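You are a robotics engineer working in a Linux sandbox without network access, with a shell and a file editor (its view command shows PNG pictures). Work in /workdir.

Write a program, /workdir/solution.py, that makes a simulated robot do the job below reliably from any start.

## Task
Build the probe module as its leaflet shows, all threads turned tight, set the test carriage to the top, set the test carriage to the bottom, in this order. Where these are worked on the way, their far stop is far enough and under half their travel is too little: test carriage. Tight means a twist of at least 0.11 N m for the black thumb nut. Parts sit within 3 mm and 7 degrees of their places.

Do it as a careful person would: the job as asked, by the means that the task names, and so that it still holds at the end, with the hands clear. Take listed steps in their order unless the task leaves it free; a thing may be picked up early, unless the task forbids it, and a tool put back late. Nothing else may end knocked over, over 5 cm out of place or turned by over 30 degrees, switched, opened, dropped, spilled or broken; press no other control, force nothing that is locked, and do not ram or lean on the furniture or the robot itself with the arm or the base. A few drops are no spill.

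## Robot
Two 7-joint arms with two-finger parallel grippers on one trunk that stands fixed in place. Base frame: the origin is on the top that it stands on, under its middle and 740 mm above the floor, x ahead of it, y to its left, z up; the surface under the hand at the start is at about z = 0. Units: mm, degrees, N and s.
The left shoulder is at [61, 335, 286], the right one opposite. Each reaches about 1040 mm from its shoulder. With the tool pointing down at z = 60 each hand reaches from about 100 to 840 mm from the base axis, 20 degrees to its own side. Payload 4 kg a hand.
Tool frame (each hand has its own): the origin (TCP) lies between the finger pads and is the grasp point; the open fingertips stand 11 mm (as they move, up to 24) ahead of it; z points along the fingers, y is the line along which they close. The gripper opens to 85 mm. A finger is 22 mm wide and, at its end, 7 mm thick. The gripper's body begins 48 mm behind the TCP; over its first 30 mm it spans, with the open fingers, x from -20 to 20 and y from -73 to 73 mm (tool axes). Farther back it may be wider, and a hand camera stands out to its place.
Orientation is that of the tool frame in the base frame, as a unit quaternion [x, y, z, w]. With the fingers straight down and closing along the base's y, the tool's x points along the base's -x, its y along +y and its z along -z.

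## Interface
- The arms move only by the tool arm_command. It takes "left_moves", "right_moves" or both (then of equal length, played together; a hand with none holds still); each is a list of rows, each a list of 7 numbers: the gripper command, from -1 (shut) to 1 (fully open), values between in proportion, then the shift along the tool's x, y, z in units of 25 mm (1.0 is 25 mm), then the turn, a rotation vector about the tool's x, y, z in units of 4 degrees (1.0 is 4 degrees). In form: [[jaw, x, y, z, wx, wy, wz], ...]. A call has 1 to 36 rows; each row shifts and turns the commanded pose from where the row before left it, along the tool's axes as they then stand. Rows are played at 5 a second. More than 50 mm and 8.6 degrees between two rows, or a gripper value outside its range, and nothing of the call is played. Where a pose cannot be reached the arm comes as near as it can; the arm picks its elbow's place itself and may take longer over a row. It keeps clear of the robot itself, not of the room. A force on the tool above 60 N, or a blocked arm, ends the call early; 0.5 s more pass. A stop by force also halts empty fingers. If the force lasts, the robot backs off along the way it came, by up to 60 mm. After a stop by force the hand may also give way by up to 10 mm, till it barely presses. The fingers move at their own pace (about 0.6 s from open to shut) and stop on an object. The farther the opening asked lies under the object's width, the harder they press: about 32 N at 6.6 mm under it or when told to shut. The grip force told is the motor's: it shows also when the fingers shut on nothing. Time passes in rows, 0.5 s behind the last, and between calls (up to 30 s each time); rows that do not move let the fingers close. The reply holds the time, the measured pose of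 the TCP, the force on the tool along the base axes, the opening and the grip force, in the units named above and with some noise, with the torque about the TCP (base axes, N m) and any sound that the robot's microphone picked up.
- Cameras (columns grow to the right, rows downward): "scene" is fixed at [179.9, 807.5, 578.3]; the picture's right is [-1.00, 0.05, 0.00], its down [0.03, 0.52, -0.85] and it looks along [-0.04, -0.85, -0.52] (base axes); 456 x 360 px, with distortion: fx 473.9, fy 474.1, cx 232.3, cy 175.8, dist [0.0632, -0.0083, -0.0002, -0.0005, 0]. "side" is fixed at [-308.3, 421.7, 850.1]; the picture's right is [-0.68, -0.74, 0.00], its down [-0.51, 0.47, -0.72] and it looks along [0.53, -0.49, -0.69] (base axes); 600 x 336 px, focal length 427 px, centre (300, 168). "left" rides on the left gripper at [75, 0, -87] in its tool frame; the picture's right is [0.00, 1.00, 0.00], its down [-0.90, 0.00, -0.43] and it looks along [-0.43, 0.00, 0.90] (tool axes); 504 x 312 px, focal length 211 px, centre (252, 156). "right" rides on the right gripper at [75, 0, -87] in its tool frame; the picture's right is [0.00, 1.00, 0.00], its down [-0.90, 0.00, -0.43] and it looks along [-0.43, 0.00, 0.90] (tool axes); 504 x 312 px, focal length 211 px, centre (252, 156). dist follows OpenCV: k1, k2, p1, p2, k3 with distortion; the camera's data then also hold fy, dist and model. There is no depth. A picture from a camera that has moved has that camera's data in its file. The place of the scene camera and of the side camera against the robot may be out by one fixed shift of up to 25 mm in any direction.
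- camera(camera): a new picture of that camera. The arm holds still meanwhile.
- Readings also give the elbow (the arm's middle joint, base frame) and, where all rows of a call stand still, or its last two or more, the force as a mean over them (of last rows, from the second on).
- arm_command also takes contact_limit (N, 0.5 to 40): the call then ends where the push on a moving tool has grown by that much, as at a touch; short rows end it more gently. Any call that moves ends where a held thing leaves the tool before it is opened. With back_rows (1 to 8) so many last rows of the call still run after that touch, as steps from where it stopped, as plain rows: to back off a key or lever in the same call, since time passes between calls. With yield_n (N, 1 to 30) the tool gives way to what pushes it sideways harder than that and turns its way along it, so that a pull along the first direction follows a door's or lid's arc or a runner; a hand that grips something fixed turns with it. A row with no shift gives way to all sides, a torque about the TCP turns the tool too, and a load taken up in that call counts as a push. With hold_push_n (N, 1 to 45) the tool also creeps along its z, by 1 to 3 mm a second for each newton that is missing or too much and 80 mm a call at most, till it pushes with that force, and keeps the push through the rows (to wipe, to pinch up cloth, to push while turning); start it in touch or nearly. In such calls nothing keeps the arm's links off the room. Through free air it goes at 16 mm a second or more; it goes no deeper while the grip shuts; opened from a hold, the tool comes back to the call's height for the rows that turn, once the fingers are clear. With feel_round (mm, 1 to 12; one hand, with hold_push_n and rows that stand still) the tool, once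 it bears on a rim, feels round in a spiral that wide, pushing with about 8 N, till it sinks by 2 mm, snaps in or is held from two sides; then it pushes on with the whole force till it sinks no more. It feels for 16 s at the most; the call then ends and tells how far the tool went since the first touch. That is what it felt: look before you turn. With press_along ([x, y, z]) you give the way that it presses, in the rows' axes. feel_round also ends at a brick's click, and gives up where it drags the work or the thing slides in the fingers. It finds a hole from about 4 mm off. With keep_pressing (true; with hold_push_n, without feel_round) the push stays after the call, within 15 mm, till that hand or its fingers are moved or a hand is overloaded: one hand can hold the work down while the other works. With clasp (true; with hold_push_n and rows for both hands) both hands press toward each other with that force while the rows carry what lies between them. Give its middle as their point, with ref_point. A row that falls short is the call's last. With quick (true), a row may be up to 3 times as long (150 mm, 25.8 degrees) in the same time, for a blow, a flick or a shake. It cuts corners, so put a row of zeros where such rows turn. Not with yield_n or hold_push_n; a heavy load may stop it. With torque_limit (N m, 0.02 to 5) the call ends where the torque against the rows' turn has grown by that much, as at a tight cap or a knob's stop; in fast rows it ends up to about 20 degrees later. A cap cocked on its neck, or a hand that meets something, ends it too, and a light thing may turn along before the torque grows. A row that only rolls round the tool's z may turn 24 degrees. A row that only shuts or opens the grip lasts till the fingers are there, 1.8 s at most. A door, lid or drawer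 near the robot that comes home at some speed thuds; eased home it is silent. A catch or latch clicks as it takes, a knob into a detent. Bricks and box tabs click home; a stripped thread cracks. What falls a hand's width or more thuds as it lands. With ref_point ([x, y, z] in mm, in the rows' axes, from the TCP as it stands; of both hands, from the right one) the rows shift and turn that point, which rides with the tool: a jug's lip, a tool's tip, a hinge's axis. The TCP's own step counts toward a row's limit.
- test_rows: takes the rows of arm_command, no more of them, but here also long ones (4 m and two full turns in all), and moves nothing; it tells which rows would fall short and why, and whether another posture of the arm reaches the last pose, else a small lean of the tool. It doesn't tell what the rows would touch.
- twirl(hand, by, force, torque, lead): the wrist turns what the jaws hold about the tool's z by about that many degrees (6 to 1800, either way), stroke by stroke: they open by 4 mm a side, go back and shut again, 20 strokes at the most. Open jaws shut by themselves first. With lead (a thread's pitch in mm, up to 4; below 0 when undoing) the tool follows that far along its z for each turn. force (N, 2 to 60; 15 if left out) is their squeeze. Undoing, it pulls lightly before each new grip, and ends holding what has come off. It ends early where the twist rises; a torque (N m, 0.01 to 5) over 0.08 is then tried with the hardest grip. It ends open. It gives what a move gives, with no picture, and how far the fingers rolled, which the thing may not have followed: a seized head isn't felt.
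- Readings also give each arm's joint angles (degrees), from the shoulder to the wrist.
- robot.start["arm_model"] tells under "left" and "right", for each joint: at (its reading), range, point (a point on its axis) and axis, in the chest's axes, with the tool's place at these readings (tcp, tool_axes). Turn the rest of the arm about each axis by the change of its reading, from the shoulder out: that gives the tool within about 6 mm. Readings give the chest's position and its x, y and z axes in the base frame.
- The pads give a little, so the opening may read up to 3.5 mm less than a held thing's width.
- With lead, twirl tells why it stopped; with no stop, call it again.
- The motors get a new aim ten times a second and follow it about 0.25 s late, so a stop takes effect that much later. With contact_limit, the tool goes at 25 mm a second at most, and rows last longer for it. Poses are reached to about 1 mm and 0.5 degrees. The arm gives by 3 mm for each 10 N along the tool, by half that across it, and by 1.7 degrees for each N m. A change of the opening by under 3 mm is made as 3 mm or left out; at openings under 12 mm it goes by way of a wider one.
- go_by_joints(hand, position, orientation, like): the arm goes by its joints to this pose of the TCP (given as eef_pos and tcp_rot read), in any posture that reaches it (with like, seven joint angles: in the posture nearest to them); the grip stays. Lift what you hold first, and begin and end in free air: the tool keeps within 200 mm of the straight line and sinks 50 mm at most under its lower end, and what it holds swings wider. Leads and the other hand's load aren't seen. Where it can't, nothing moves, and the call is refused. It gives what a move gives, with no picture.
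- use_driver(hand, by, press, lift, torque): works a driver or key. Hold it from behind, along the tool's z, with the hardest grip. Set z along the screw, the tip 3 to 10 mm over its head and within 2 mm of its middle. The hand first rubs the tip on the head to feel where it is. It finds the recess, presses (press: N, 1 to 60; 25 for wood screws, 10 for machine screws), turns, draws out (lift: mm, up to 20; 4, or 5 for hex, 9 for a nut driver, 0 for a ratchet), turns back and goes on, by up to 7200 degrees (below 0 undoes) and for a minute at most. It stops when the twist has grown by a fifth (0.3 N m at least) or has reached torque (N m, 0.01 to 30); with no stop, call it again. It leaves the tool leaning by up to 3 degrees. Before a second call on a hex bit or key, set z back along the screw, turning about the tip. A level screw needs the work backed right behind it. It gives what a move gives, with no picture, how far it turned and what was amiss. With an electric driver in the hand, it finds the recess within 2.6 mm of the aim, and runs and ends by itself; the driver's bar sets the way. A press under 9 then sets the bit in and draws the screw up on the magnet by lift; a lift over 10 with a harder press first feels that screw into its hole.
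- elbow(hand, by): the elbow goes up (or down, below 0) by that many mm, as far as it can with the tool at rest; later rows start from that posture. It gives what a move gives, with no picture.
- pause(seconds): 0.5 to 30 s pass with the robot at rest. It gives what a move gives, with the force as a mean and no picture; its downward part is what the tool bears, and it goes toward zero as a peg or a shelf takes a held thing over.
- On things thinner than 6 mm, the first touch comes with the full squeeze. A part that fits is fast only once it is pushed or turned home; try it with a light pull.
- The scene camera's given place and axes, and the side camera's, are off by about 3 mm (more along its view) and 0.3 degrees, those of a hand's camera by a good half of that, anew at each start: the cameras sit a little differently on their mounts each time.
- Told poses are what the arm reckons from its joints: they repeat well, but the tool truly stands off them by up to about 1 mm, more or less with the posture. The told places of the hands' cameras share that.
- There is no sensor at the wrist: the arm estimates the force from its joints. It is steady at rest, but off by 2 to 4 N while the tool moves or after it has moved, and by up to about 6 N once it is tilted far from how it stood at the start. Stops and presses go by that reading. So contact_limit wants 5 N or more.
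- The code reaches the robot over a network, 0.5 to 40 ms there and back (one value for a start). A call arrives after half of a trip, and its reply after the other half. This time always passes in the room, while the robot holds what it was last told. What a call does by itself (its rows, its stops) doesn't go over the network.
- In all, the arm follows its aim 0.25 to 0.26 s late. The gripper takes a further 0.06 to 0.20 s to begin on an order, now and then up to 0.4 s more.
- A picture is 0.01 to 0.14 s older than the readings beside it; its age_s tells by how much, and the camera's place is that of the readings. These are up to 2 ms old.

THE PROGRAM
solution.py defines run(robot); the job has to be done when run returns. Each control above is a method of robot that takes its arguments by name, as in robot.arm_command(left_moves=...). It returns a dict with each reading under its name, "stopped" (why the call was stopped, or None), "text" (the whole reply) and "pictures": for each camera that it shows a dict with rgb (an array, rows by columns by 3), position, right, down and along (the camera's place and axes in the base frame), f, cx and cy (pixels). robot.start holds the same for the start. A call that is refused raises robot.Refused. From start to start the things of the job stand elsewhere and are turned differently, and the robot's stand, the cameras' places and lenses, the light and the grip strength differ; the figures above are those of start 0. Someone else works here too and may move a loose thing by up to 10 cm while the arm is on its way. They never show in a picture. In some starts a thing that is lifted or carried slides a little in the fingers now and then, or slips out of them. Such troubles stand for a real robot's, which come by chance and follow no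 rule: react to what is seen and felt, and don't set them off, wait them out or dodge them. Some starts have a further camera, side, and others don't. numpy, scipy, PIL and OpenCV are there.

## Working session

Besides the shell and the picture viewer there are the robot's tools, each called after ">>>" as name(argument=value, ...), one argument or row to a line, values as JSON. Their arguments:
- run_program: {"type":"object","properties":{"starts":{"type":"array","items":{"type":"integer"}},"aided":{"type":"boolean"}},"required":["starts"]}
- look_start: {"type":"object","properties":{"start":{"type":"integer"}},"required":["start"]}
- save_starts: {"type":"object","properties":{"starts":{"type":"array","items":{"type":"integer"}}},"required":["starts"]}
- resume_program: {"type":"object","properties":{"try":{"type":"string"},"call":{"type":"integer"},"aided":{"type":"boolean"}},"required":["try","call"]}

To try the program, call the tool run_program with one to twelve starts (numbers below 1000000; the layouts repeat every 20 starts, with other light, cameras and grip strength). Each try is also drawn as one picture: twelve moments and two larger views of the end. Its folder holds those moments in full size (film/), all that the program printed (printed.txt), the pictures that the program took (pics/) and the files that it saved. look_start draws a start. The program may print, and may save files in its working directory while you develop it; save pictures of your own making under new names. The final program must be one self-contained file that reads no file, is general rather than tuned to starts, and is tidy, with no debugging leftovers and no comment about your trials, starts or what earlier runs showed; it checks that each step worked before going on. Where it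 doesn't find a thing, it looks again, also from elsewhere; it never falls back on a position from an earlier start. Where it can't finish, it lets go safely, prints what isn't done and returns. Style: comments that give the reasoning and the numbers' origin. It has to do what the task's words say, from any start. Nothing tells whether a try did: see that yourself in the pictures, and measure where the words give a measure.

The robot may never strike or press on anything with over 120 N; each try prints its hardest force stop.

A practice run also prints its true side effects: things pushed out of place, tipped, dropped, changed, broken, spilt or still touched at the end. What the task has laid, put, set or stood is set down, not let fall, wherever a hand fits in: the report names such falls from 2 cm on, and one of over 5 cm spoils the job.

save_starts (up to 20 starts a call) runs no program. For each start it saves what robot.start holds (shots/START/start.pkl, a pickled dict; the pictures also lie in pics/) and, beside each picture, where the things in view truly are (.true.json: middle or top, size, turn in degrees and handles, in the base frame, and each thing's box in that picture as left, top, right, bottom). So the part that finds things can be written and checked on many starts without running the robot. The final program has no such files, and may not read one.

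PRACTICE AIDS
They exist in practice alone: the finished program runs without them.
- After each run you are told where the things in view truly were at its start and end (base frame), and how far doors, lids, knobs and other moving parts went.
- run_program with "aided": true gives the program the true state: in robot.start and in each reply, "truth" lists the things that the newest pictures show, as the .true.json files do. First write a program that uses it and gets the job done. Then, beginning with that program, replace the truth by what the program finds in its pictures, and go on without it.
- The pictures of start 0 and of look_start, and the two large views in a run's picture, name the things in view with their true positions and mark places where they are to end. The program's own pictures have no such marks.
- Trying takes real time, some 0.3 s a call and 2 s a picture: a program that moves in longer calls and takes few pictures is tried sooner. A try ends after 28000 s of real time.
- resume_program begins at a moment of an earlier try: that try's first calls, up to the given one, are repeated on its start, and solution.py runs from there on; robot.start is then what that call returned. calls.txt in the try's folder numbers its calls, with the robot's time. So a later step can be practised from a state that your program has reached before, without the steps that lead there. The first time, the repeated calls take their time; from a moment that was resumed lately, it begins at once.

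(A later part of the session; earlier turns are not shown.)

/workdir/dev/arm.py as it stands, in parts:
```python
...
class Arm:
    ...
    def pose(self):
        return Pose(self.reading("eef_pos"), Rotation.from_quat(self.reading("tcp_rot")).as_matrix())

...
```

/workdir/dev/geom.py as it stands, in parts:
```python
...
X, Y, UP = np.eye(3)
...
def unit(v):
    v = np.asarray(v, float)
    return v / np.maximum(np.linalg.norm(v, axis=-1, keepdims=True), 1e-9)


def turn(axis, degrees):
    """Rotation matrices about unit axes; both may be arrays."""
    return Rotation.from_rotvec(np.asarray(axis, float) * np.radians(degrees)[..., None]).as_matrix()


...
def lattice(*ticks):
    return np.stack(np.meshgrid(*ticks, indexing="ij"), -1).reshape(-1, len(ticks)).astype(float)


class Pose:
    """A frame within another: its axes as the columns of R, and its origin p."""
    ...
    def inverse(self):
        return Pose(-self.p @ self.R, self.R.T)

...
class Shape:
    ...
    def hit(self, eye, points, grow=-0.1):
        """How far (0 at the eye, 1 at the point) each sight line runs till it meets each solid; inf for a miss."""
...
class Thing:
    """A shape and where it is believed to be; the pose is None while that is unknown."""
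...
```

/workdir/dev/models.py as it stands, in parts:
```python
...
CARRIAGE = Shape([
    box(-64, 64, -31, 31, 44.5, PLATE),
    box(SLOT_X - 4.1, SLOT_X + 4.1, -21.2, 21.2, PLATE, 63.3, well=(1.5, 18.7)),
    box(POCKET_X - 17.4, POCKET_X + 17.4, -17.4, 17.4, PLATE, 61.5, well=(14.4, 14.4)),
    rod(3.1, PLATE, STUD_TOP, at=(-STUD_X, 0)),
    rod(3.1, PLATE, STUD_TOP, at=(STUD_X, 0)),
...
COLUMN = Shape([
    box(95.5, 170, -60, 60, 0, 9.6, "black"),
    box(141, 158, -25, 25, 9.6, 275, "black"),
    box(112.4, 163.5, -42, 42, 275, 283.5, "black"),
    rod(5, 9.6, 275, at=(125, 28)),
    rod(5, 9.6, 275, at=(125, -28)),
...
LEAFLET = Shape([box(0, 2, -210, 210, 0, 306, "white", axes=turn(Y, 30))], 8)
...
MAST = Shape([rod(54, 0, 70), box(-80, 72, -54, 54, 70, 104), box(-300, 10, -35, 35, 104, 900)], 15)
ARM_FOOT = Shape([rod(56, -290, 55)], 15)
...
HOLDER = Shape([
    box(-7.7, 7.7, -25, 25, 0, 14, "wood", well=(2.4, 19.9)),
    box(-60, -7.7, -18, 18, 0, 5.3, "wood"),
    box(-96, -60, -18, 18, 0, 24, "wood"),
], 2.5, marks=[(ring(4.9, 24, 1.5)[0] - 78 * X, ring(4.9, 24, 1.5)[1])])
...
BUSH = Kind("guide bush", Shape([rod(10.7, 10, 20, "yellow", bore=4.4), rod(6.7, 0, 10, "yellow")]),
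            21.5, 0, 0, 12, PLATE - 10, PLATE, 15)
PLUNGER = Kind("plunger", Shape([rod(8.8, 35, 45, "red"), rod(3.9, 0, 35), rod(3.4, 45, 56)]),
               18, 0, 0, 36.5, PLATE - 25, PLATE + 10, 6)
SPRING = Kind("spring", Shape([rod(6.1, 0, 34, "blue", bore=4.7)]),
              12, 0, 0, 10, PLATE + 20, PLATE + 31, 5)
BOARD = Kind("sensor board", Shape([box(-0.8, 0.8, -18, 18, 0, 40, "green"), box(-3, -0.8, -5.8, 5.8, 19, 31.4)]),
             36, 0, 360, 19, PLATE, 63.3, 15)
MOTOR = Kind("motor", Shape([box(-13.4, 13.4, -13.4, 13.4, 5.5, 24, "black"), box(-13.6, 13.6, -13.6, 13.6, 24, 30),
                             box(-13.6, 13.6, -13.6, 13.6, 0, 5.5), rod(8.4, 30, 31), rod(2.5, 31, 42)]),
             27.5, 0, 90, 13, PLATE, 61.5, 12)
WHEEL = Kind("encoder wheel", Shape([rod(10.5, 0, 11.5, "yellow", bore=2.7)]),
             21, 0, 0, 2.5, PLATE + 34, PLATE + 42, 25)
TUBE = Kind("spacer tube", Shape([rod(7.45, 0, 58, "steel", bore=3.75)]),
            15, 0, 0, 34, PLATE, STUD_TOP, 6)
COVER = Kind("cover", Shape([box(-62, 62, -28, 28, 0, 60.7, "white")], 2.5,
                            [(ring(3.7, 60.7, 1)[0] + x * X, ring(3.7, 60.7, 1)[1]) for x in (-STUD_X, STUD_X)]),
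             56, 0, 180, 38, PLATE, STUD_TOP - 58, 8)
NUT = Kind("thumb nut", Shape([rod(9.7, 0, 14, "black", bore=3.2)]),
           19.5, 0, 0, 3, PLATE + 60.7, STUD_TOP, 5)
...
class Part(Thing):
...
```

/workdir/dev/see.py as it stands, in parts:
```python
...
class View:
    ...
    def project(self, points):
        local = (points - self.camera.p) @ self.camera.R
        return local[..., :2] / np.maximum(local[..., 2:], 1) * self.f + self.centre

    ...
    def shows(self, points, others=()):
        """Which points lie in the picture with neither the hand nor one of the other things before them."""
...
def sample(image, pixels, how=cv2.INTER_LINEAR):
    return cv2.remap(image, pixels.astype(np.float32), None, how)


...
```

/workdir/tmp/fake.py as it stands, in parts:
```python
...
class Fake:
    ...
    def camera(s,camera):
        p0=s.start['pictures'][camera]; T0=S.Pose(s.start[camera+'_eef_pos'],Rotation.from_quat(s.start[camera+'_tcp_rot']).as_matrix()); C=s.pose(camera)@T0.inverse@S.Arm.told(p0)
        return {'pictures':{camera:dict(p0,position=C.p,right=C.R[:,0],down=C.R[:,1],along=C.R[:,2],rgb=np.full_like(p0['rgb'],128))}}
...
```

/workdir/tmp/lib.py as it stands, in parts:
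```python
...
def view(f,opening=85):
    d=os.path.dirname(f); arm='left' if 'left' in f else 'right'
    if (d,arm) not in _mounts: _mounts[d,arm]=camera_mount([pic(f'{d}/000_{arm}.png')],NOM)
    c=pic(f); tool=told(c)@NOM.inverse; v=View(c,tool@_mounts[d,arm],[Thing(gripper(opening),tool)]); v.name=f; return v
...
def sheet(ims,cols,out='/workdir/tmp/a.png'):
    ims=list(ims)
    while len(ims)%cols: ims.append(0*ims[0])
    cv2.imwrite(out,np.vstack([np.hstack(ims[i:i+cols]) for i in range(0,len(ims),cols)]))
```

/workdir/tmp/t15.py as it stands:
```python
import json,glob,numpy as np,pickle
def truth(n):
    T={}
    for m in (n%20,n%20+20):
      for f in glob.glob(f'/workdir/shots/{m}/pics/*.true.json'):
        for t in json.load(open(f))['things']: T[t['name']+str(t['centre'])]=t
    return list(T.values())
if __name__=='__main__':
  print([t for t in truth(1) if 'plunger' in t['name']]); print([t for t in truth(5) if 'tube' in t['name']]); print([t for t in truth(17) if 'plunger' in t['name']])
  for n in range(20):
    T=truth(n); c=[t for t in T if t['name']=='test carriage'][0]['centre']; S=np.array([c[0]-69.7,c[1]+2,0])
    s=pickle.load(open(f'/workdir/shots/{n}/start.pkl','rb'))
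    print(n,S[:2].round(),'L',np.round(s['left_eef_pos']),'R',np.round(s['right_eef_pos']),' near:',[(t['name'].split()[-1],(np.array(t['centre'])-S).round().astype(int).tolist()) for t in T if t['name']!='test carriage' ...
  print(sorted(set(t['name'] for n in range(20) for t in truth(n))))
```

View /workdir/tmp/a.png

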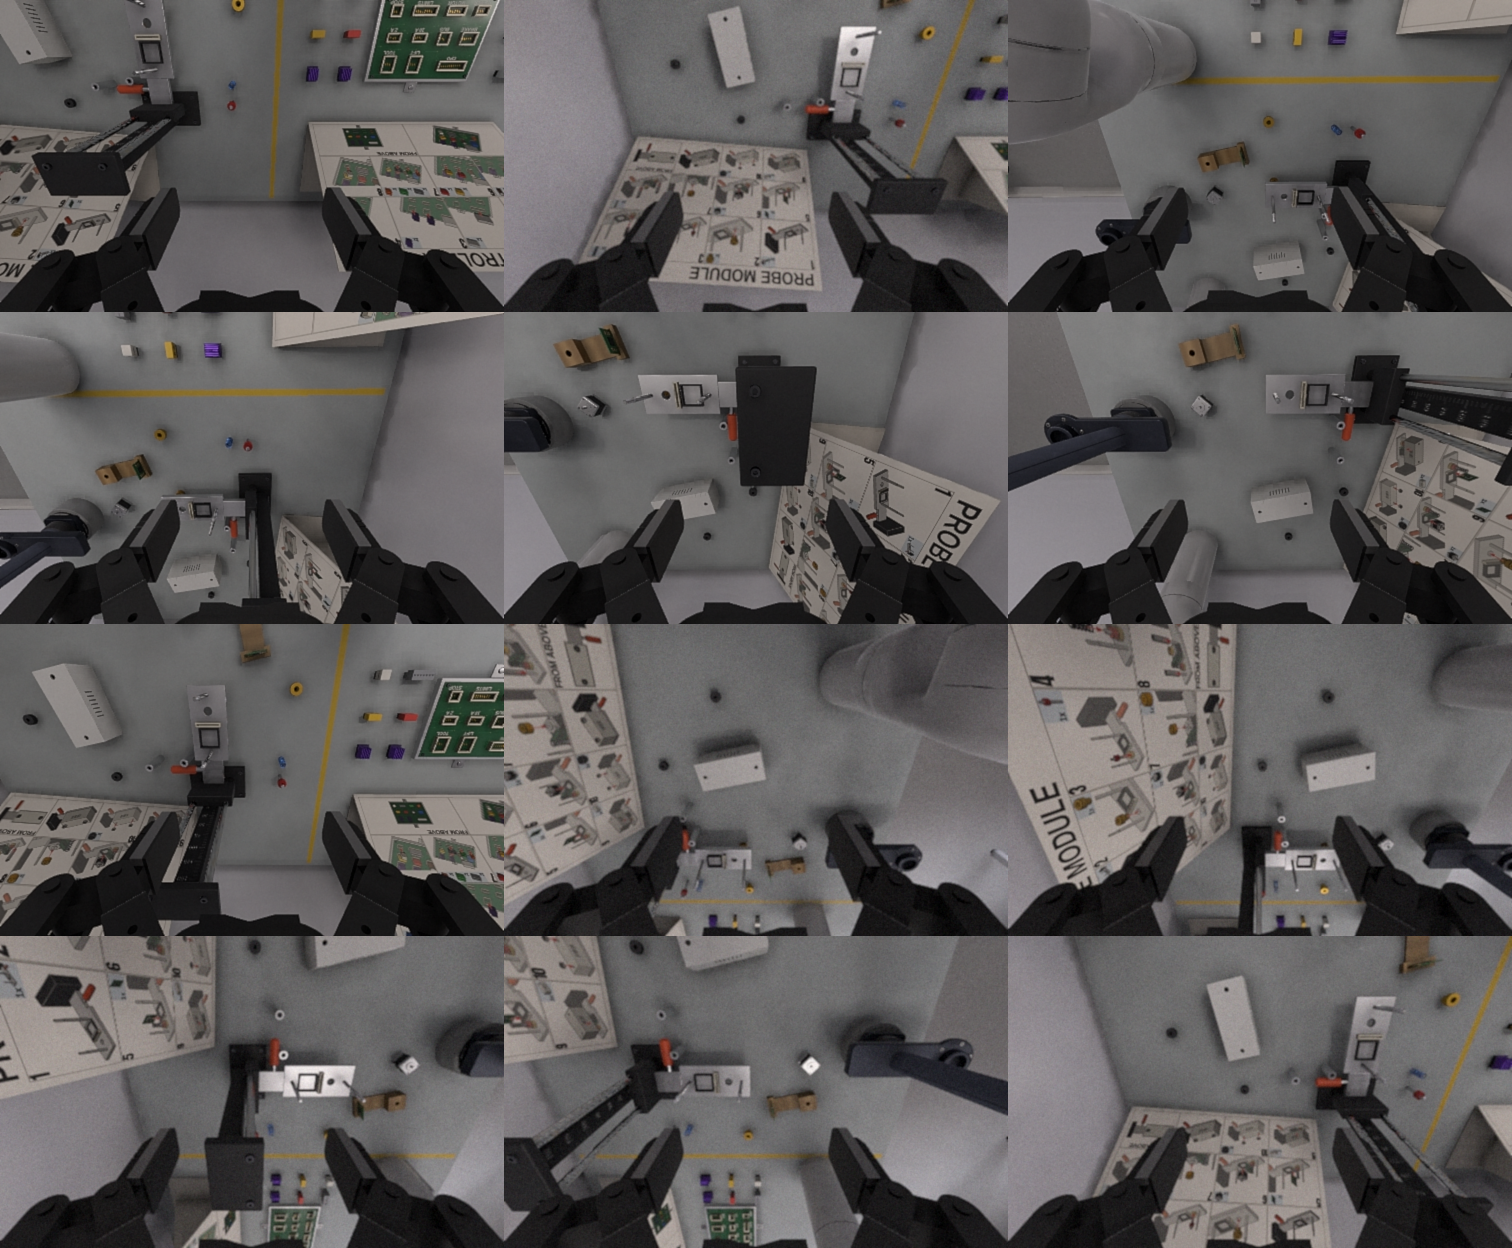

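```bash
cd /workdir/tmp && export OMP_NUM_THREADS=1 OPENBLAS_NUM_THREADS=1 && cat > t16.py <<'E'
from lib import *
from t15 import truth
ims=[]
for n in (1,3,7,9,11):
    c=[t for t in truth(n) if 'cover' in t['name']][0]; T=Thing(COVER.shape,Pose([*c['centre'][:2],0],turn(UP,c['yaw']+90.)))
    V=[view(f) for f in sorted(glob.glob(f'/workdir/runs/018_start{n}/pics/*t.png'))]
    V=[v for v in V if v.shows(T.pose@T.shape.skin).mean()>.9]
    side=lambda v:unit(T.pose.inverse@v.camera.p)
    for key in (lambda v:side(v)[1],lambda v:-side(v)[1],lambda v:side(v)[0],lambda v:-side(v)[0]):
        v=max(V,key=key); c=v.project(T.middle); s=2.5; M=np.array([[s,0,130-s*c[0]],[0,s,130-s*c[1]]])
        ims.append(cv2.warpAffine((255*(v.rgb[...,::-1]/255.)**.75).astype(np.uint8),M,(260,260),flags=cv2.INTER_CUBIC))
sheet(ims,4)
E
python t16.py; ls /workdir/runs/002_start0/pics/*.png
```

```text
/workdir/runs/002_start0/pics/000_left.png
/workdir/runs/002_start0/pics/000_right.png
/workdir/runs/002_start0/pics/000_scene.png
/workdir/runs/002_start0/pics/000_side.png
/workdir/runs/002_start0/pics/002_right.png
/workdir/runs/002_start0/pics/004_right.png
/workdir/runs/002_start0/pics/007_right.png
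/workdir/runs/002_start0/pics/009_right.png
/workdir/runs/002_start0/pics/011_right.png
/workdir/runs/002_start0/pics/013_right.png
/workdir/runs/002_start0/pics/015_right.png
/workdir/runs/002_start0/pics/018_right.png
/workdir/runs/002_start0/pics/020_right.png
/workdir/runs/002_start0/pics/022_right.png
/workdir/runs/002_start0/pics/024_right.png
/workdir/runs/002_start0/pics/027_right.png
/workdir/runs/002_start0/pics/029_right.png
```

View /workdir/tmp/a.png

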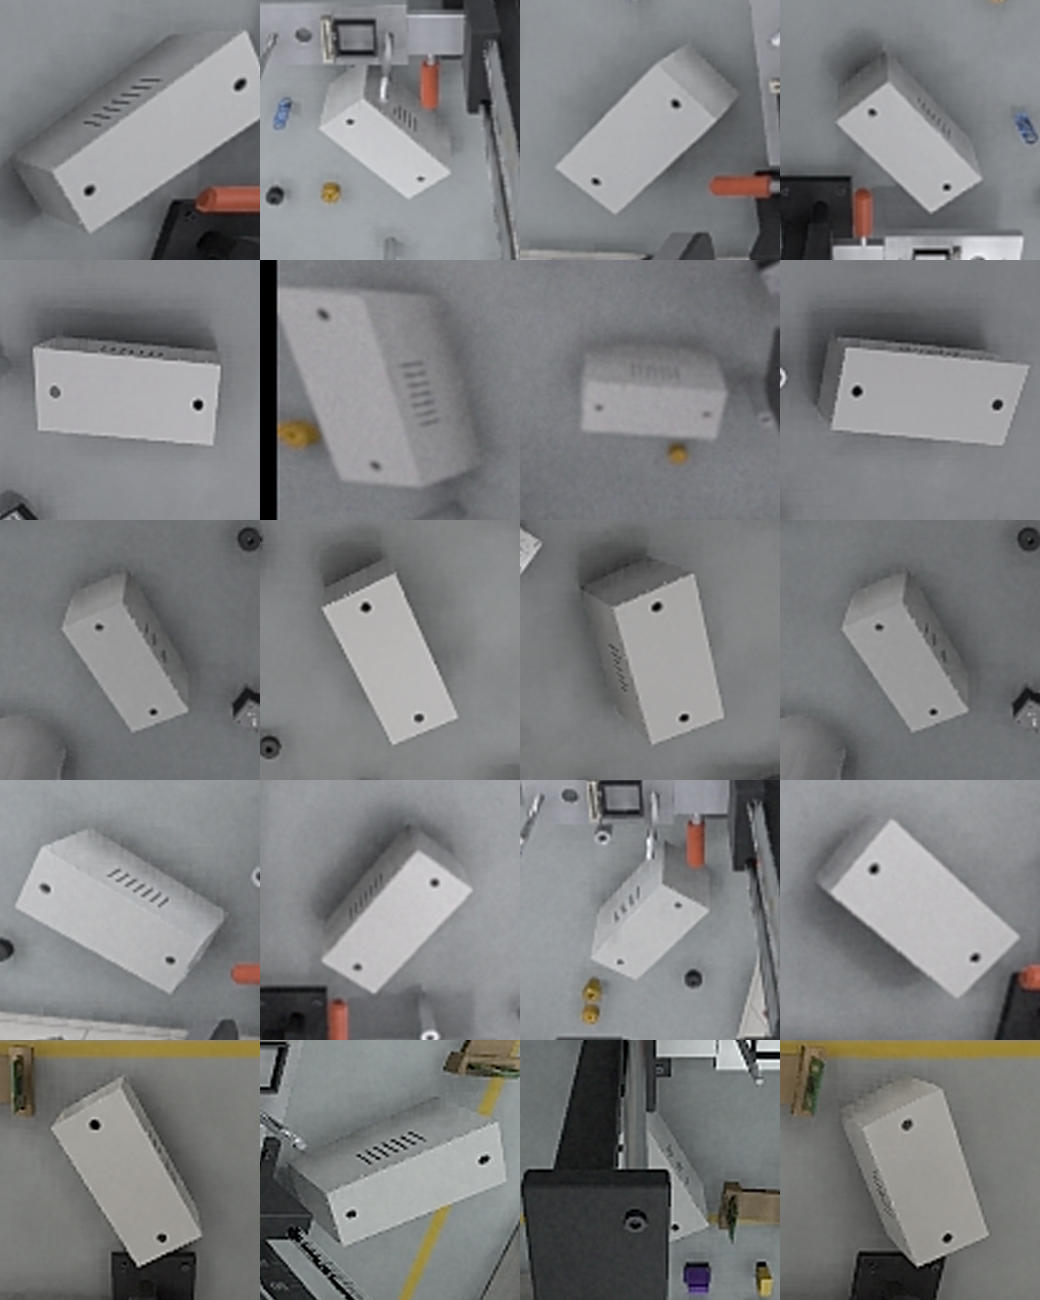

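>>> run_program(
  starts=[12,13,14,15,16,17,18,19],
)

```text
start 12: the program ran to its end; ended at 83 s after 32 calls; force stops 0; side effects: none; picture: runs/019_start12/film.png
truly, at the start (base frame, mm): brass guide bush middle [259.0, -47.0, 10.0], turned -135.0 degrees; red probe plunger middle [202.0, 37.0, 28.0], turned 136.0 degrees; blue coil spring middle [460.0, -106.0, 17.0], turned 50.0 degrees; green sensor board middle [332.0, 229.0, 20.0], turned -114.0 degrees; small square motor middle [276.0, -265.0, 21.0], turned -118.0 degrees; spacer tube middle [224.0, -365.0, 29.0], turned -152.0 degrees; spacer tube middle [382.0, -240.0, 29.0], turned 126.0 degrees; white module cover middle [172.0, 163.0, 30.0], turned -166.0 degrees; yellow encoder wheel middle [286.0, -93.0, 6.0], turned 10.0 degrees; black thumb nut middle [335.0, 39.0, 7.0], turned -60.0 degrees; black thumb nut middle [290.0, -187.0, 7.0], turned 98.0 degrees; test carriage middle [415.0, 53.0, 63.0], slid to 0.0 (shut 0.0, open 150.0); probe module leaflet middle [621.0, -162.0, 133.0], turned -95.0 degrees; wooden parts holder middle [292.0, 247.0, 12.0], turned -114.0 degrees
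truly, at the end (base frame, mm): brass guide bush middle [259.0, -47.0, 10.0], turned -135.0 degrees; red probe plunger middle [202.0, 37.0, 28.0], turned 136.0 degrees; blue coil spring middle [460.0, -106.0, 17.0], turned 50.0 degrees; green sensor board middle [332.0, 229.0, 20.0], turned -114.0 degrees; small square motor middle [276.0, -265.0, 21.0], turned -118.0 degrees; spacer tube middle [224.0, -365.0, 29.0], turned -152.0 degrees; spacer tube middle [382.0, -240.0, 29.0], turned 126.0 degrees; white module cover middle [172.0, 163.0, 30.0], turned -166.0 degrees; yellow encoder wheel middle [286.0, -93.0, 6.0], turned 10.0 degrees; black thumb nut middle [335.0, 39.0, 7.0], turned -60.0 degrees; black thumb nut middle [290.0, -187.0, 7.0], turned 98.0 degrees; test carriage middle [415.0, 53.0, 63.0], slid to 0.0 (shut 0.0, open 150.0); probe module leaflet middle [621.0, -162.0, 133.0], turned -95.0 degrees
truly, parts that move: test carriage slides from 0 (shut) to 150 (open) mm: 0 at the start, 0 to 0 on the way, 0 at the end

start 13: the program ran to its end; ended at 83 s after 33 calls; force stops 0; side effects: none; picture: runs/019_start13/film.png
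truly, at the start (base frame, mm): brass guide bush middle [230.0, 157.0, 10.0], turned 105.0 degrees; red probe plunger middle [181.0, -29.0, 28.0], turned 95.0 degrees; blue coil spring middle [346.0, -20.0, 17.0], turned -176.0 degrees; green sensor board middle [241.0, 72.0, 20.0], turned -71.0 degrees; small square motor middle [276.0, -74.0, 21.0], turned -151.0 degrees; spacer tube middle [111.0, -254.0, 29.0], turned 27.0 degrees; spacer tube middle [303.0, -147.0, 29.0], turned 6.0 degrees; white module cover middle [329.0, -250.0, 30.0], turned 19.0 degrees; yellow encoder wheel middle [295.0, 53.0, 6.0], turned -125.0 degrees; black thumb nut middle [352.0, -96.0, 7.0], turned 146.0 degrees; black thumb nut middle [228.0, -67.0, 7.0], turned -67.0 degrees; test carriage middle [365.0, 3.0, 63.0], slid to 0.0 (shut 0.0, open 150.0); probe module leaflet middle [554.0, -236.0, 133.0], turned -100.0 degrees; purple motor driver middle [355.0, 305.0, 13.0], turned -90.0 degrees; yellow fuse module middle [285.0, 305.0, 14.0], turned -90.0 degrees; wooden parts holder middle [199.0, 58.0, 12.0], turned -71.0 degrees
truly, at the end (base frame, mm): brass guide bush middle [230.0, 157.0, 10.0], turned 105.0 degrees; red probe plunger middle [181.0, -29.0, 28.0], turned 95.0 degrees; blue coil spring middle [346.0, -20.0, 17.0], turned -176.0 degrees; green sensor board middle [241.0, 72.0, 20.0], turned -71.0 degrees; small square motor middle [276.0, -74.0, 21.0], turned -151.0 degrees; spacer tube middle [111.0, -254.0, 29.0], turned 27.0 degrees; spacer tube middle [303.0, -147.0, 29.0], turned 6.0 degrees; white module cover middle [329.0, -250.0, 30.0], turned 19.0 degrees; yellow encoder wheel middle [295.0, 53.0, 6.0], turned -125.0 degrees; black thumb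 nut middle [352.0, -96.0, 7.0], turned 146.0 degrees; black thumb nut middle [228.0, -67.0, 7.0], turned -67.0 degrees; test carriage middle [365.0, 3.0, 63.0], slid to 0.0 (shut 0.0, open 150.0); probe module leaflet middle [554.0, -236.0, 133.0], turned -100.0 degrees; wooden parts holder middle [199.0, 58.0, 12.0], turned -71.0 degrees
truly, parts that move: test carriage slides from 0 (shut) to 150 (open) mm: 0 at the start, 0 to 0 on the way, 0 at the end

start 14: the program ran to its end; ended at 83 s after 33 calls; force stops 0; side effects: none; picture: runs/019_start14/film.png
truly, at the start (base frame, mm): brass guide bush middle [165.0, 125.0, 10.0], turned 118.0 degrees; red probe plunger middle [358.0, 238.0, 28.0], turned 65.0 degrees; blue coil spring middle [510.0, 171.0, 17.0], turned 13.0 degrees; green sensor board middle [313.0, 165.0, 20.0], turned -101.0 degrees; small square motor middle [242.0, -26.0, 21.0], turned 20.0 degrees; spacer tube middle [500.0, -185.0, 29.0], turned -155.0 degrees; spacer tube middle [436.0, -58.0, 29.0], turned 126.0 degrees; white module cover middle [180.0, -149.0, 30.0], turned -54.0 degrees; yellow encoder wheel middle [407.0, -317.0, 6.0], turned -146.0 degrees; black thumb nut middle [193.0, 39.0, 7.0], turned -93.0 degrees; black thumb nut middle [358.0, -39.0, 7.0], turned 126.0 degrees; test carriage middle [415.0, 53.0, 63.0], slid to 0.0 (shut 0.0, open 150.0); probe module leaflet middle [633.0, -200.0, 133.0], turned -88.0 degrees; wooden parts holder middle [269.0, 174.0, 12.0], turned -101.0 degrees; purple motor driver middle [405.0, 355.0, 13.0], turned -90.0 degrees; yellow fuse module middle [335.0, 355.0, 14.0], turned -90.0 degrees
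truly, at the end (base frame, mm): brass guide bush middle [165.0, 125.0, 10.0], turned 118.0 degrees; red probe plunger middle [358.0, 238.0, 28.0], turned 65.0 degrees; blue coil spring middle [510.0, 171.0, 17.0], turned 13.0 degrees; green sensor board middle [313.0, 165.0, 20.0], turned -101.0 degrees; small square motor middle [242.0, -26.0, 21.0], turned 20.0 degrees; spacer tube middle [500.0, -185.0, 29.0], turned -155.0 degrees; spacer tube middle [436.0, -58.0, 29.0], turned 126.0 degrees; white module cover middle [180.0, -149.0, 30.0], turned -54.0 degrees; yellow encoder wheel middle [407.0, -317.0, 6.0], turned -146.0 degrees; black thumb nut middle [193.0, 39.0, 7.0], turned -93.0 degrees; black thumb nut middle [358.0, -39.0, 7.0], turned 126.0 degrees; test carriage middle [415.0, 53.0, 63.0], slid to 0.0 (shut 0.0, open 150.0); probe module leaflet middle [633.0, -200.0, 133.0], turned -88.0 degrees; wooden parts holder middle [269.0, 174.0, 12.0], turned -101.0 degrees
truly, parts that move: test carriage slides from 0 (shut) to 150 (open) mm: 0 at the start, 0 to 0 on the way, 0 at the end

start 15: the program ran to its end; ended at 95 s after 34 calls; force stops 0; side effects: none; picture: runs/019_start15/film.png
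truly, at the start (base frame, mm): brass guide bush middle [271.0, -8.0, 10.0], turned 32.0 degrees; red probe plunger middle [285.0, 46.0, 28.0], turned 78.0 degrees; blue coil spring middle [287.0, -165.0, 17.0], turned -60.0 degrees; green sensor board middle [317.0, 176.0, 20.0], turned -122.0 degrees; small square motor middle [429.0, 112.0, 21.0], turned 146.0 degrees; spacer tube middle [157.0, -50.0, 29.0], turned 175.0 degrees; spacer tube middle [368.0, -156.0, 29.0], turned 172.0 degrees; white module cover middle [343.0, -343.0, 30.0], turned -177.0 degrees; yellow encoder wheel middle [428.0, -125.0, 6.0], turned 15.0 degrees; black thumb nut middle [154.0, -230.0, 7.0], turned 27.0 degrees; black thumb nut middle [455.0, -243.0, 7.0], turned 129.0 degrees; test carriage middle [415.0, 3.0, 63.0], slid to 0.0 (shut 0.0, open 150.0); probe module leaflet middle [626.0, -252.0, 133.0], turned -94.0 degrees; wooden parts holder middle [280.0, 199.0, 12.0], turned -122.0 degrees; yellow fuse module middle [335.0, 305.0, 14.0], turned -90.0 degrees; purple motor driver middle [405.0, 305.0, 13.0], turned -90.0 degrees
truly, at the end (base frame, mm): brass guide bush middle [271.0, -8.0, 10.0], turned 32.0 degrees; red probe plunger middle [285.0, 46.0, 28.0], turned 78.0 degrees; blue coil spring middle [287.0, -165.0, 17.0], turned -60.0 degrees; green sensor board middle [317.0, 176.0, 20.0], turned -122.0 degrees; small square motor middle [429.0, 112.0, 21.0], turned 146.0 degrees; spacer tube middle [157.0, -50.0, 29.0], turned 175.0 degrees; spacer tube middle [368.0, -156.0, 29.0], turned 172.0 degrees; white module cover middle [343.0, -343.0, 30.0], turned -177.0 degrees; yellow encoder wheel middle [428.0, -125.0, 6.0], turned 15.0 degrees; black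 thumb nut middle [154.0, -230.0, 7.0], turned 27.0 degrees; black thumb nut middle [455.0, -243.0, 7.0], turned 129.0 degrees; test carriage middle [415.0, 3.0, 63.0], slid to 0.0 (shut 0.0, open 150.0); probe module leaflet middle [626.0, -252.0, 133.0], turned -94.0 degrees
truly, parts that move: test carriage slides from 0 (shut) to 150 (open) mm: 0 at the start, 0 to 0 on the way, 0 at the end

start 16: the program ran to its end; ended at 84 s after 33 calls; force stops 0; side effects: none; picture: runs/019_start16/film.png
truly, at the start (base frame, mm): brass guide bush middle [101.0, 217.0, 10.0], turned 14.0 degrees; red probe plunger middle [230.0, 52.0, 28.0], turned 85.0 degrees; blue coil spring middle [437.0, 293.0, 17.0], turned -54.0 degrees; green sensor board middle [443.0, 235.0, 20.0], turned -75.0 degrees; small square motor middle [195.0, -310.0, 21.0], turned -48.0 degrees; spacer tube middle [333.0, -313.0, 29.0], turned -169.0 degrees; spacer tube middle [388.0, -30.0, 29.0], turned -103.0 degrees; white module cover middle [239.0, -90.0, 30.0], turned 65.0 degrees; yellow encoder wheel middle [232.0, -180.0, 6.0], turned 78.0 degrees; black thumb nut middle [326.0, -184.0, 7.0], turned 54.0 degrees; black thumb nut middle [317.0, -9.0, 7.0], turned 14.0 degrees; test carriage middle [415.0, 53.0, 63.0], slid to 0.0 (shut 0.0, open 150.0); probe module leaflet middle [603.0, -211.0, 133.0], turned -97.0 degrees; wooden parts holder middle [401.0, 223.0, 12.0], turned -75.0 degrees; yellow fuse module middle [335.0, 355.0, 14.0], turned -90.0 degrees; purple motor driver middle [405.0, 355.0, 13.0], turned -90.0 degrees
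truly, at the end (base frame, mm): brass guide bush middle [101.0, 217.0, 10.0], turned 14.0 degrees; red probe plunger middle [230.0, 52.0, 28.0], turned 85.0 degrees; blue coil spring middle [437.0, 293.0, 17.0], turned -54.0 degrees; green sensor board middle [443.0, 235.0, 20.0], turned -75.0 degrees; small square motor middle [195.0, -310.0, 21.0], turned -48.0 degrees; spacer tube middle [333.0, -313.0, 29.0], turned -169.0 degrees; spacer tube middle [388.0, -30.0, 29.0], turned -103.0 degrees; white module cover middle [239.0, -90.0, 30.0], turned 65.0 degrees; yellow encoder wheel middle [232.0, -180.0, 6.0], turned 78.0 degrees; black thumb nut middle [326.0, -184.0, 7.0], turned 54.0 degrees; black thumb nut middle [317.0, -9.0, 7.0], turned 14.0 degrees; test carriage middle [415.0, 53.0, 63.0], slid to 0.0 (shut 0.0, open 150.0); probe module leaflet middle [603.0, -211.0, 133.0], turned -97.0 degrees
truly, parts that move: test carriage slides from 0 (shut) to 150 (open) mm: 0 at the start, 0 to 0 on the way, 0 at the end

start 17: the program ran to its end; ended at 83 s after 33 calls; force stops 0; side effects: none; picture: runs/019_start17/film.png
truly, at the start (base frame, mm): brass guide bush middle [418.0, -64.0, 10.0], turned -106.0 degrees; red probe plunger middle [241.0, 217.0, 34.0], turned 78.0 degrees; blue coil spring middle [365.0, -58.0, 17.0], turned 72.0 degrees; green sensor board middle [281.0, 207.0, 20.0], turned -115.0 degrees; small square motor middle [219.0, 89.0, 21.0], turned 35.0 degrees; spacer tube middle [289.0, -295.0, 29.0], turned -143.0 degrees; spacer tube middle [358.0, -96.0, 29.0], turned -55.0 degrees; white module cover middle [206.0, -38.0, 30.0], turned 69.0 degrees; yellow encoder wheel middle [390.0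, 54.0, 6.0], turned -59.0 degrees; black thumb nut middle [297.0, -124.0, 7.0], turned 84.0 degrees; black thumb nut middle [297.0, -203.0, 7.0], turned -118.0 degrees; test carriage middle [415.0, 53.0, 63.0], slid to 0.0 (shut 0.0, open 150.0); probe module leaflet middle [631.0, -183.0, 133.0], turned -89.0 degrees; wooden parts holder middle [241.0, 226.0, 12.0], turned -115.0 degrees
truly, at the end (base frame, mm): brass guide bush middle [418.0, -64.0, 10.0], turned -106.0 degrees; red probe plunger middle [241.0, 217.0, 34.0], turned 78.0 degrees; blue coil spring middle [365.0, -58.0, 17.0], turned 72.0 degrees; green sensor board middle [281.0, 207.0, 20.0], turned -115.0 degrees; small square motor middle [219.0, 89.0, 21.0], turned 35.0 degrees; spacer tube middle [289.0, -295.0, 29.0], turned -143.0 degrees; spacer tube middle [358.0, -96.0, 29.0], turned -55.0 degrees; white module cover middle [206.0, -38.0, 30.0], turned 69.0 degrees; yellow encoder wheel middle [390.0, 54.0, 6.0], turned -59.0 degrees; black thumb nut middle [297.0, -124.0, 7.0], turned 84.0 degrees; black thumb nut middle [297.0, -203.0, 7.0], turned -118.0 degrees; test carriage middle [415.0, 53.0, 63.0], slid to 0.0 (shut 0.0, open 150.0); probe module leaflet middle [631.0, -183.0, 133.0], turned -89.0 degrees
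truly, parts that move: test carriage slides from 0 (shut) to 150 (open) mm: 0 at the start, 0 to 0 on the way, 0 at the end

start 18: the program ran to its end; ended at 83 s after 34 calls; force stops 0; side effects: none; picture: runs/019_start18/film.png
truly, at the start (base frame, mm): brass guide bush middle [212.0, 157.0, 10.0], turned 51.0 degrees; red probe plunger middle [321.0, 128.0, 28.0], turned 84.0 degrees; blue coil spring middle [314.0, 261.0, 17.0], turned -102.0 degrees; green sensor board middle [459.0, 194.0, 20.0], turned -92.0 degrees; small square motor middle [214.0, -31.0, 21.0], turned 128.0 degrees; spacer tube middle [193.0, -345.0, 29.0], turned 30.0 degrees; spacer tube middle [183.0, -254.0, 29.0], turned 25.0 degrees; white module cover middle [366.0, -172.0, 30.0], turned 22.0 degrees; yellow encoder wheel middle [454.0, -58.0, 6.0], turned 96.0 degrees; black thumb nut middle [125.0, -55.0, 7.0], turned -82.0 degrees; black thumb nut middle [385.0, -42.0, 7.0], turned 15.0 degrees; test carriage middle [415.0, 53.0, 63.0], slid to 0.0 (shut 0.0, open 150.0); probe module leaflet middle [626.0, -179.0, 133.0], turned -92.0 degrees; wooden parts holder middle [415.0, 196.0, 12.0], turned -92.0 degrees; purple motor driver middle [405.0, 355.0, 13.0], turned -90.0 degrees; yellow fuse module middle [335.0, 355.0, 14.0], turned -90.0 degrees
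truly, at the end (base frame, mm): brass guide bush middle [212.0, 157.0, 10.0], turned 51.0 degrees; red probe plunger middle [321.0, 128.0, 28.0], turned 84.0 degrees; blue coil spring middle [314.0, 261.0, 17.0], turned -102.0 degrees; green sensor board middle [459.0, 194.0, 20.0], turned -92.0 degrees; small square motor middle [214.0, -31.0, 21.0], turned 128.0 degrees; spacer tube middle [193.0, -345.0, 29.0], turned 30.0 degrees; spacer tube middle [183.0, -254.0, 29.0], turned 25.0 degrees; white module cover middle [366.0, -172.0, 30.0], turned 22.0 degrees; yellow encoder wheel middle [454.0, -58.0, 6.0], turned 96.0 degrees; black thumb nut middle [125.0, -55.0, 7.0], turned -82.0 degrees; black thumb nut middle [385.0, -42.0, 7.0], turned 15.0 degrees; test carriage middle [415.0, 53.0, 63.0], slid to 0.0 (shut 0.0, open 150.0); probe module leaflet middle [626.0, -179.0, 133.0], turned -92.0 degrees
truly, parts that move: test carriage slides from 0 (shut) to 150 (open) mm: 0 at the start, 0 to 0 on the way, 0 at the end

start 19: the program ran to its end; ended at 95 s after 35 calls; force stops 0; side effects: none; picture: runs/019_start19/film.png
truly, at the start (base frame, mm): brass guide bush middle [389.0, 36.0, 10.0], turned -15.0 degrees; red probe plunger middle [105.0, 25.0, 28.0], turned 8.0 degrees; blue coil spring middle [260.0, -194.0, 17.0], turned -96.0 degrees; green sensor board middle [392.0, 251.0, 20.0], turned -126.0 degrees; small square motor middle [205.0, -38.0, 21.0], turned -159.0 degrees; spacer tube middle [473.0, -132.0, 29.0], turned 120.0 degrees; spacer tube middle [139.0, -247.0, 29.0], turned -10.0 degrees; white module cover middle [218.0, 57.0, 30.0], turned -88.0 degrees; yellow encoder wheel middle [189.0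, -248.0, 6.0], turned 81.0 degrees; black thumb nut middle [339.0, -235.0, 7.0], turned -142.0 degrees; black thumb nut middle [231.0, -323.0, 7.0], turned -78.0 degrees; test carriage middle [415.0, 53.0, 63.0], slid to 0.0 (shut 0.0, open 150.0); probe module leaflet middle [622.0, -210.0, 133.0], turned -93.0 degrees; wooden parts holder middle [356.0, 277.0, 12.0], turned -126.0 degrees; purple motor driver middle [405.0, 355.0, 13.0], turned -90.0 degrees
truly, at the end (base frame, mm): brass guide bush middle [389.0, 36.0, 10.0], turned -15.0 degrees; red probe plunger middle [105.0, 25.0, 28.0], turned 8.0 degrees; blue coil spring middle [260.0, -194.0, 17.0], turned -96.0 degrees; green sensor board middle [392.0, 251.0, 20.0], turned -126.0 degrees; small square motor middle [205.0, -38.0, 21.0], turned -159.0 degrees; spacer tube middle [473.0, -132.0, 29.0], turned 120.0 degrees; spacer tube middle [139.0, -247.0, 29.0], turned -10.0 degrees; white module cover middle [218.0, 57.0, 30.0], turned -88.0 degrees; yellow encoder wheel middle [189.0, -248.0, 6.0], turned 81.0 degrees; black thumb nut middle [339.0, -235.0, 7.0], turned -142.0 degrees; black thumb nut middle [231.0, -323.0, 7.0], turned -78.0 degrees; test carriage middle [415.0, 53.0, 63.0], slid to 0.0 (shut 0.0, open 150.0); probe module leaflet middle [622.0, -210.0, 133.0], turned -93.0 degrees
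truly, parts that move: test carriage slides from 0 (shut) to 150 (open) mm: 0 at the start, 0 to 0 on the way, 0 at the end
```

```bash
cd /workdir/tmp && export OMP_NUM_THREADS=1 OPENBLAS_NUM_THREADS=1 && cat >> lib.py <<'E'
from t15 import truth
NAMES={'brass guide bush':BUSH,'red probe plunger':PLUNGER,'blue coil spring':SPRING,'green sensor board':BOARD,'small square motor':MOTOR,'spacer tube':TUBE,'white module cover':COVER,'yellow encoder wheel':WHEEL,'black thumb nut':NUT}
def world(n):
    T=truth(n); get=lambda k:[t for t in T if t['name']==k]
    c=get('test carriage')[0]['centre']; S=Pose([round((c[0]-69.7)/5)*5,c[1]+2,0]); l=get('probe module leaflet')[0]
    W=dict(S=S,leaflet=Pose([*l['centre'][:2],0],turn(UP,l['yaw']+90.))@Pose([-96.5,0,0]),parts=[])
    for k,K in NAMES.items():
        for t in get(k):
            p=Part(K,Pose([*t['centre'][:2],max(0,t['foot_top_z'][0]) if t.get('tilt',0)<5 and 'foot_top_z' in t else 0],turn(UP,t['yaw']+(90. if K in(COVER,BOARD) else 0.)))); p.t=t; W['parts'].append(p)
    W['holder']=[p for p in W['parts'] if p.kind is BOARD][0].pose
    W['fixed']=[Thing(CARRIAGE,S),Thing(COLUMN,S),Thing(MAST,Pose()),Thing(LEAFLET,W['leaflet']),Thing(HOLDER,W['holder'])]+[Thing(ARM_FOOT,Pose([61,y,286])) for y in(335,-335)]
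    return W
def survey(n):
    d=glob.glob(f'/workdir/runs/01[89]_start{n}/pics')[0]
    return [view(f) for f in sorted(glob.glob(d+'/*t.png'))]
E
cat > t17.py <<'E'
from lib import *
import collections
D=collections.defaultdict(list)
for n in range(20):
    W=world(n); V=survey(n); things=W['fixed']+W['parts']
    if len(W['parts'])!=11: print(n,len(W['parts']))
    for v in V[2:]:
        g=lattice(np.arange(100,450,20),np.arange(-350,300,20),[0]); g=g[v.shows(g,things)]
        if len(g)<20: continue
        tab=np.median(sample(v.rgb,v.project(g)[None])[0],0); D['table'].append([*(tab/tab.mean()),tab.mean()/255])
        for t in things:
            if getattr(t,'t',{}).get('tilt',0)>5: continue
            eye=t.pose.inverse@v.camera.p
            for i,s in enumerate(t.shape.solids):
                if not s.paint: continue
                P=s.centre+(lattice([-.6,0,.6],[-.6,0,.6],[-.6,0,.6])*s.half)@s.axes.T
                P=P[t.shape.hit(eye,P).argmin(1)==i]
                if not len(P): continue
                P=t.pose@P; P=P[v.shows(P,[o for o in things if o is not t])]
                if len(P)<5: continue
                c=sample(v.rgb,v.project(P)[None])[0].mean(0)/tab
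                D[(t.kind.name if isinstance(t,Part) else {CARRIAGE:'carr',COLUMN:'col',LEAFLET:'leaf',HOLDER:'hold'}[t.shape])+' '+s.paint].append([*c,0])
for k,a in D.items():
    a=np.array(a); c=a[:,:3]; u=c[:,0]-(c[:,1]+c[:,2])/2; w=(c[:,1]-c[:,2])*.866; m=c.mean(1)
    hue=np.degrees(np.arctan2(w,u)); P=lambda x:np.percentile(x,[5,50,95]).round(2)
    print(f'{k:22s}',len(a),'hue',P(hue).round(),'chroma',P(np.hypot(u,w)),'sat',P(np.hypot(u,w)/(m+.15)),'light',P(m if k!='table' else a[:,3]))
E
python t17.py
```

```text
5 13Traceback (most recent call last):
  File "/workdir/tmp/t17.py", line 5, in <module>
    W=world(n); V=survey(n); things=W['fixed']+W['parts']
  File "/workdir/tmp/lib.py", line 34, in world
    c=get('test carriage')[0]['centre']; S=Pose([round((c[0]-69.7)/5)*5,c[1]+2,0]); l=get('probe module leaflet')[0]
                                                                                      ~~~~~~~~~~~~~~~~~~~~~~~~~~~^^^
IndexError: list index out of range
```

```bash
cd /workdir/tmp && export OMP_NUM_THREADS=1 OPENBLAS_NUM_THREADS=1 && python - <<'E'
s=open('t15.py').read()
s=s.replace("    return list(T.values())","""    out=[]
    for t in T.values():
        if not any(o['name']==t['name'] and np.linalg.norm(np.subtract(o['centre'],t['centre']))<8 for o in out): out.append(t)
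    if n%20==8: out.append(dict(name='probe module leaflet',centre=[615,-240,133],yaw=-96))
    return out""")
open('t15.py','w').write(s)
E
python t17.py
```

```text
table                  200 hue [-171.  -33.  175.] chroma [0.01 0.04 0.1 ] sat [0.01 0.04 0.08] light [0.37 0.43 0.51]
carr red               172 hue [ 9. 10. 10.] chroma [0.62 0.72 0.83] sat [0.8  0.9  0.98] light [0.58 0.65 0.73]
col black              363 hue [-121.  -55.   14.] chroma [0.   0.01 0.02] sat [0.01 0.02 0.05] light [0.13 0.2  0.37]
hold wood              474 hue [30. 31. 35.] chroma [0.17 0.3  0.37] sat [0.28 0.38 0.43] light [0.43 0.65 0.76]
guide bush yellow      179 hue [39. 41. 43.] chroma [0.21 0.53 0.84] sat [0.35 0.64 0.72] light [0.45 0.67 1.11]
plunger red            148 hue [-2.  0.  4.] chroma [0.24 0.39 0.53] sat [0.33 0.6  0.86] light [0.4  0.51 0.65]
spring blue            166 hue [-141. -138. -133.] chroma [0.12 0.26 0.4 ] sat [0.14 0.33 0.55] light [0.5  0.64 0.77]
sensor board green     153 hue [46. 71. 93.] chroma [0.06 0.12 0.17] sat [0.11 0.21 0.28] light [0.26 0.43 0.57]
motor black            65 hue [-139.  -96.   41.] chroma [0.   0.01 0.02] sat [0.01 0.02 0.04] light [0.14 0.25 0.51]
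spacer tube steel      305 hue [-148. -106.    5.] chroma [0.   0.01 0.02] sat [0.   0.01 0.02] light [0.68 0.77 0.93]
encoder wheel yellow   142 hue [34. 37. 38.] chroma [0.37 0.57 0.67] sat [0.47 0.67 0.76] light [0.57 0.71 0.83]
thumb nut black        329 hue [-127.  -81.   -6.] chroma [0.01 0.01 0.02] sat [0.01 0.02 0.03] light [0.26 0.35 0.48]
carr black             168 hue [-110.  -49.    5.] chroma [0.   0.01 0.02] sat [0.01 0.02 0.04] light [0.19 0.24 0.31]
leaf white             135 hue [19. 27. 31.] chroma [0.05 0.09 0.11] sat [0.06 0.08 0.09] light [0.71 1.   1.22]
cover white            172 hue [ 1. 14. 22.] chroma [0.03 0.05 0.06] sat [0.02 0.03 0.04] light [1.06 1.28 1.45]
```

```bash
cd /workdir/tmp && export OMP_NUM_THREADS=1 OPENBLAS_NUM_THREADS=1 && cat > t18.py <<'E'
from lib import *
for n in (1,3,5,11,14):
    W=world(n); V=survey(n); things=W['fixed']+W['parts']; V.sort(key=lambda v:'left' in v.name); o=[]
    for v in V:
        g=lattice(np.arange(100,450,20),np.arange(-350,300,20),[0]); g=g[v.shows(g,things)]
        tab=np.median(sample(v.rgb,v.project(g)[None])[0],0); m=np.median(v.rgb[:180].reshape(-1,3),0)
        o.append(f'{tab[1]:.0f}/{m[1]:.0f}/{v.rgb[-8:,230:270,1].mean():.0f}')
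    print(n,*o)
W=world(1); V=survey(1); p=[p for p in W['parts'] if p.kind is PLUNGER][0]; ims=[]
for v in V:
    if v.shows(np.array([[418,224,8.]]),W['fixed'])[0]:
        c=v.project(np.array([418,224,8.])); s=5; M=np.array([[s,0,150-s*c[0]],[0,s,150-s*c[1]]])
        ims.append(cv2.warpAffine((255*(v.rgb[...,::-1]/255.)**.75).astype(np.uint8),M,(300,300),flags=cv2.INTER_CUBIC))
sheet(ims[:8],4)
E
python t18.py
```

```text
1 113/120/27 116/113/22 120/119/23 127/126/26 114/108/24 123/125/27 144/115/37 131/124/40 138/136/44 138/139/41 123/123/38 126/127/28
3 99/105/24 115/108/23 102/101/19 107/106/21 106/99/22 110/111/24 117/116/25 114/112/29 102/103/26 105/109/26 102/104/26 103/105/20
5 106/108/70 106/103/63 108/110/54 103/105/78 105/102/70 107/109/86 92/90/17 94/95/24 100/105/27 100/103/24 96/98/24 98/100/18
11 101/105/18 105/105/17 117/122/19 98/100/16 105/106/20 118/121/24 100/101/22 101/99/27 100/103/27 105/108/26 97/101/25 96/97/21
14 124/124/120 110/109/112 110/111/89 119/119/109 113/111/125 107/108/108 119/117/28 116/114/30 123/124/33 113/111/27 129/132/36 115/116/27
```

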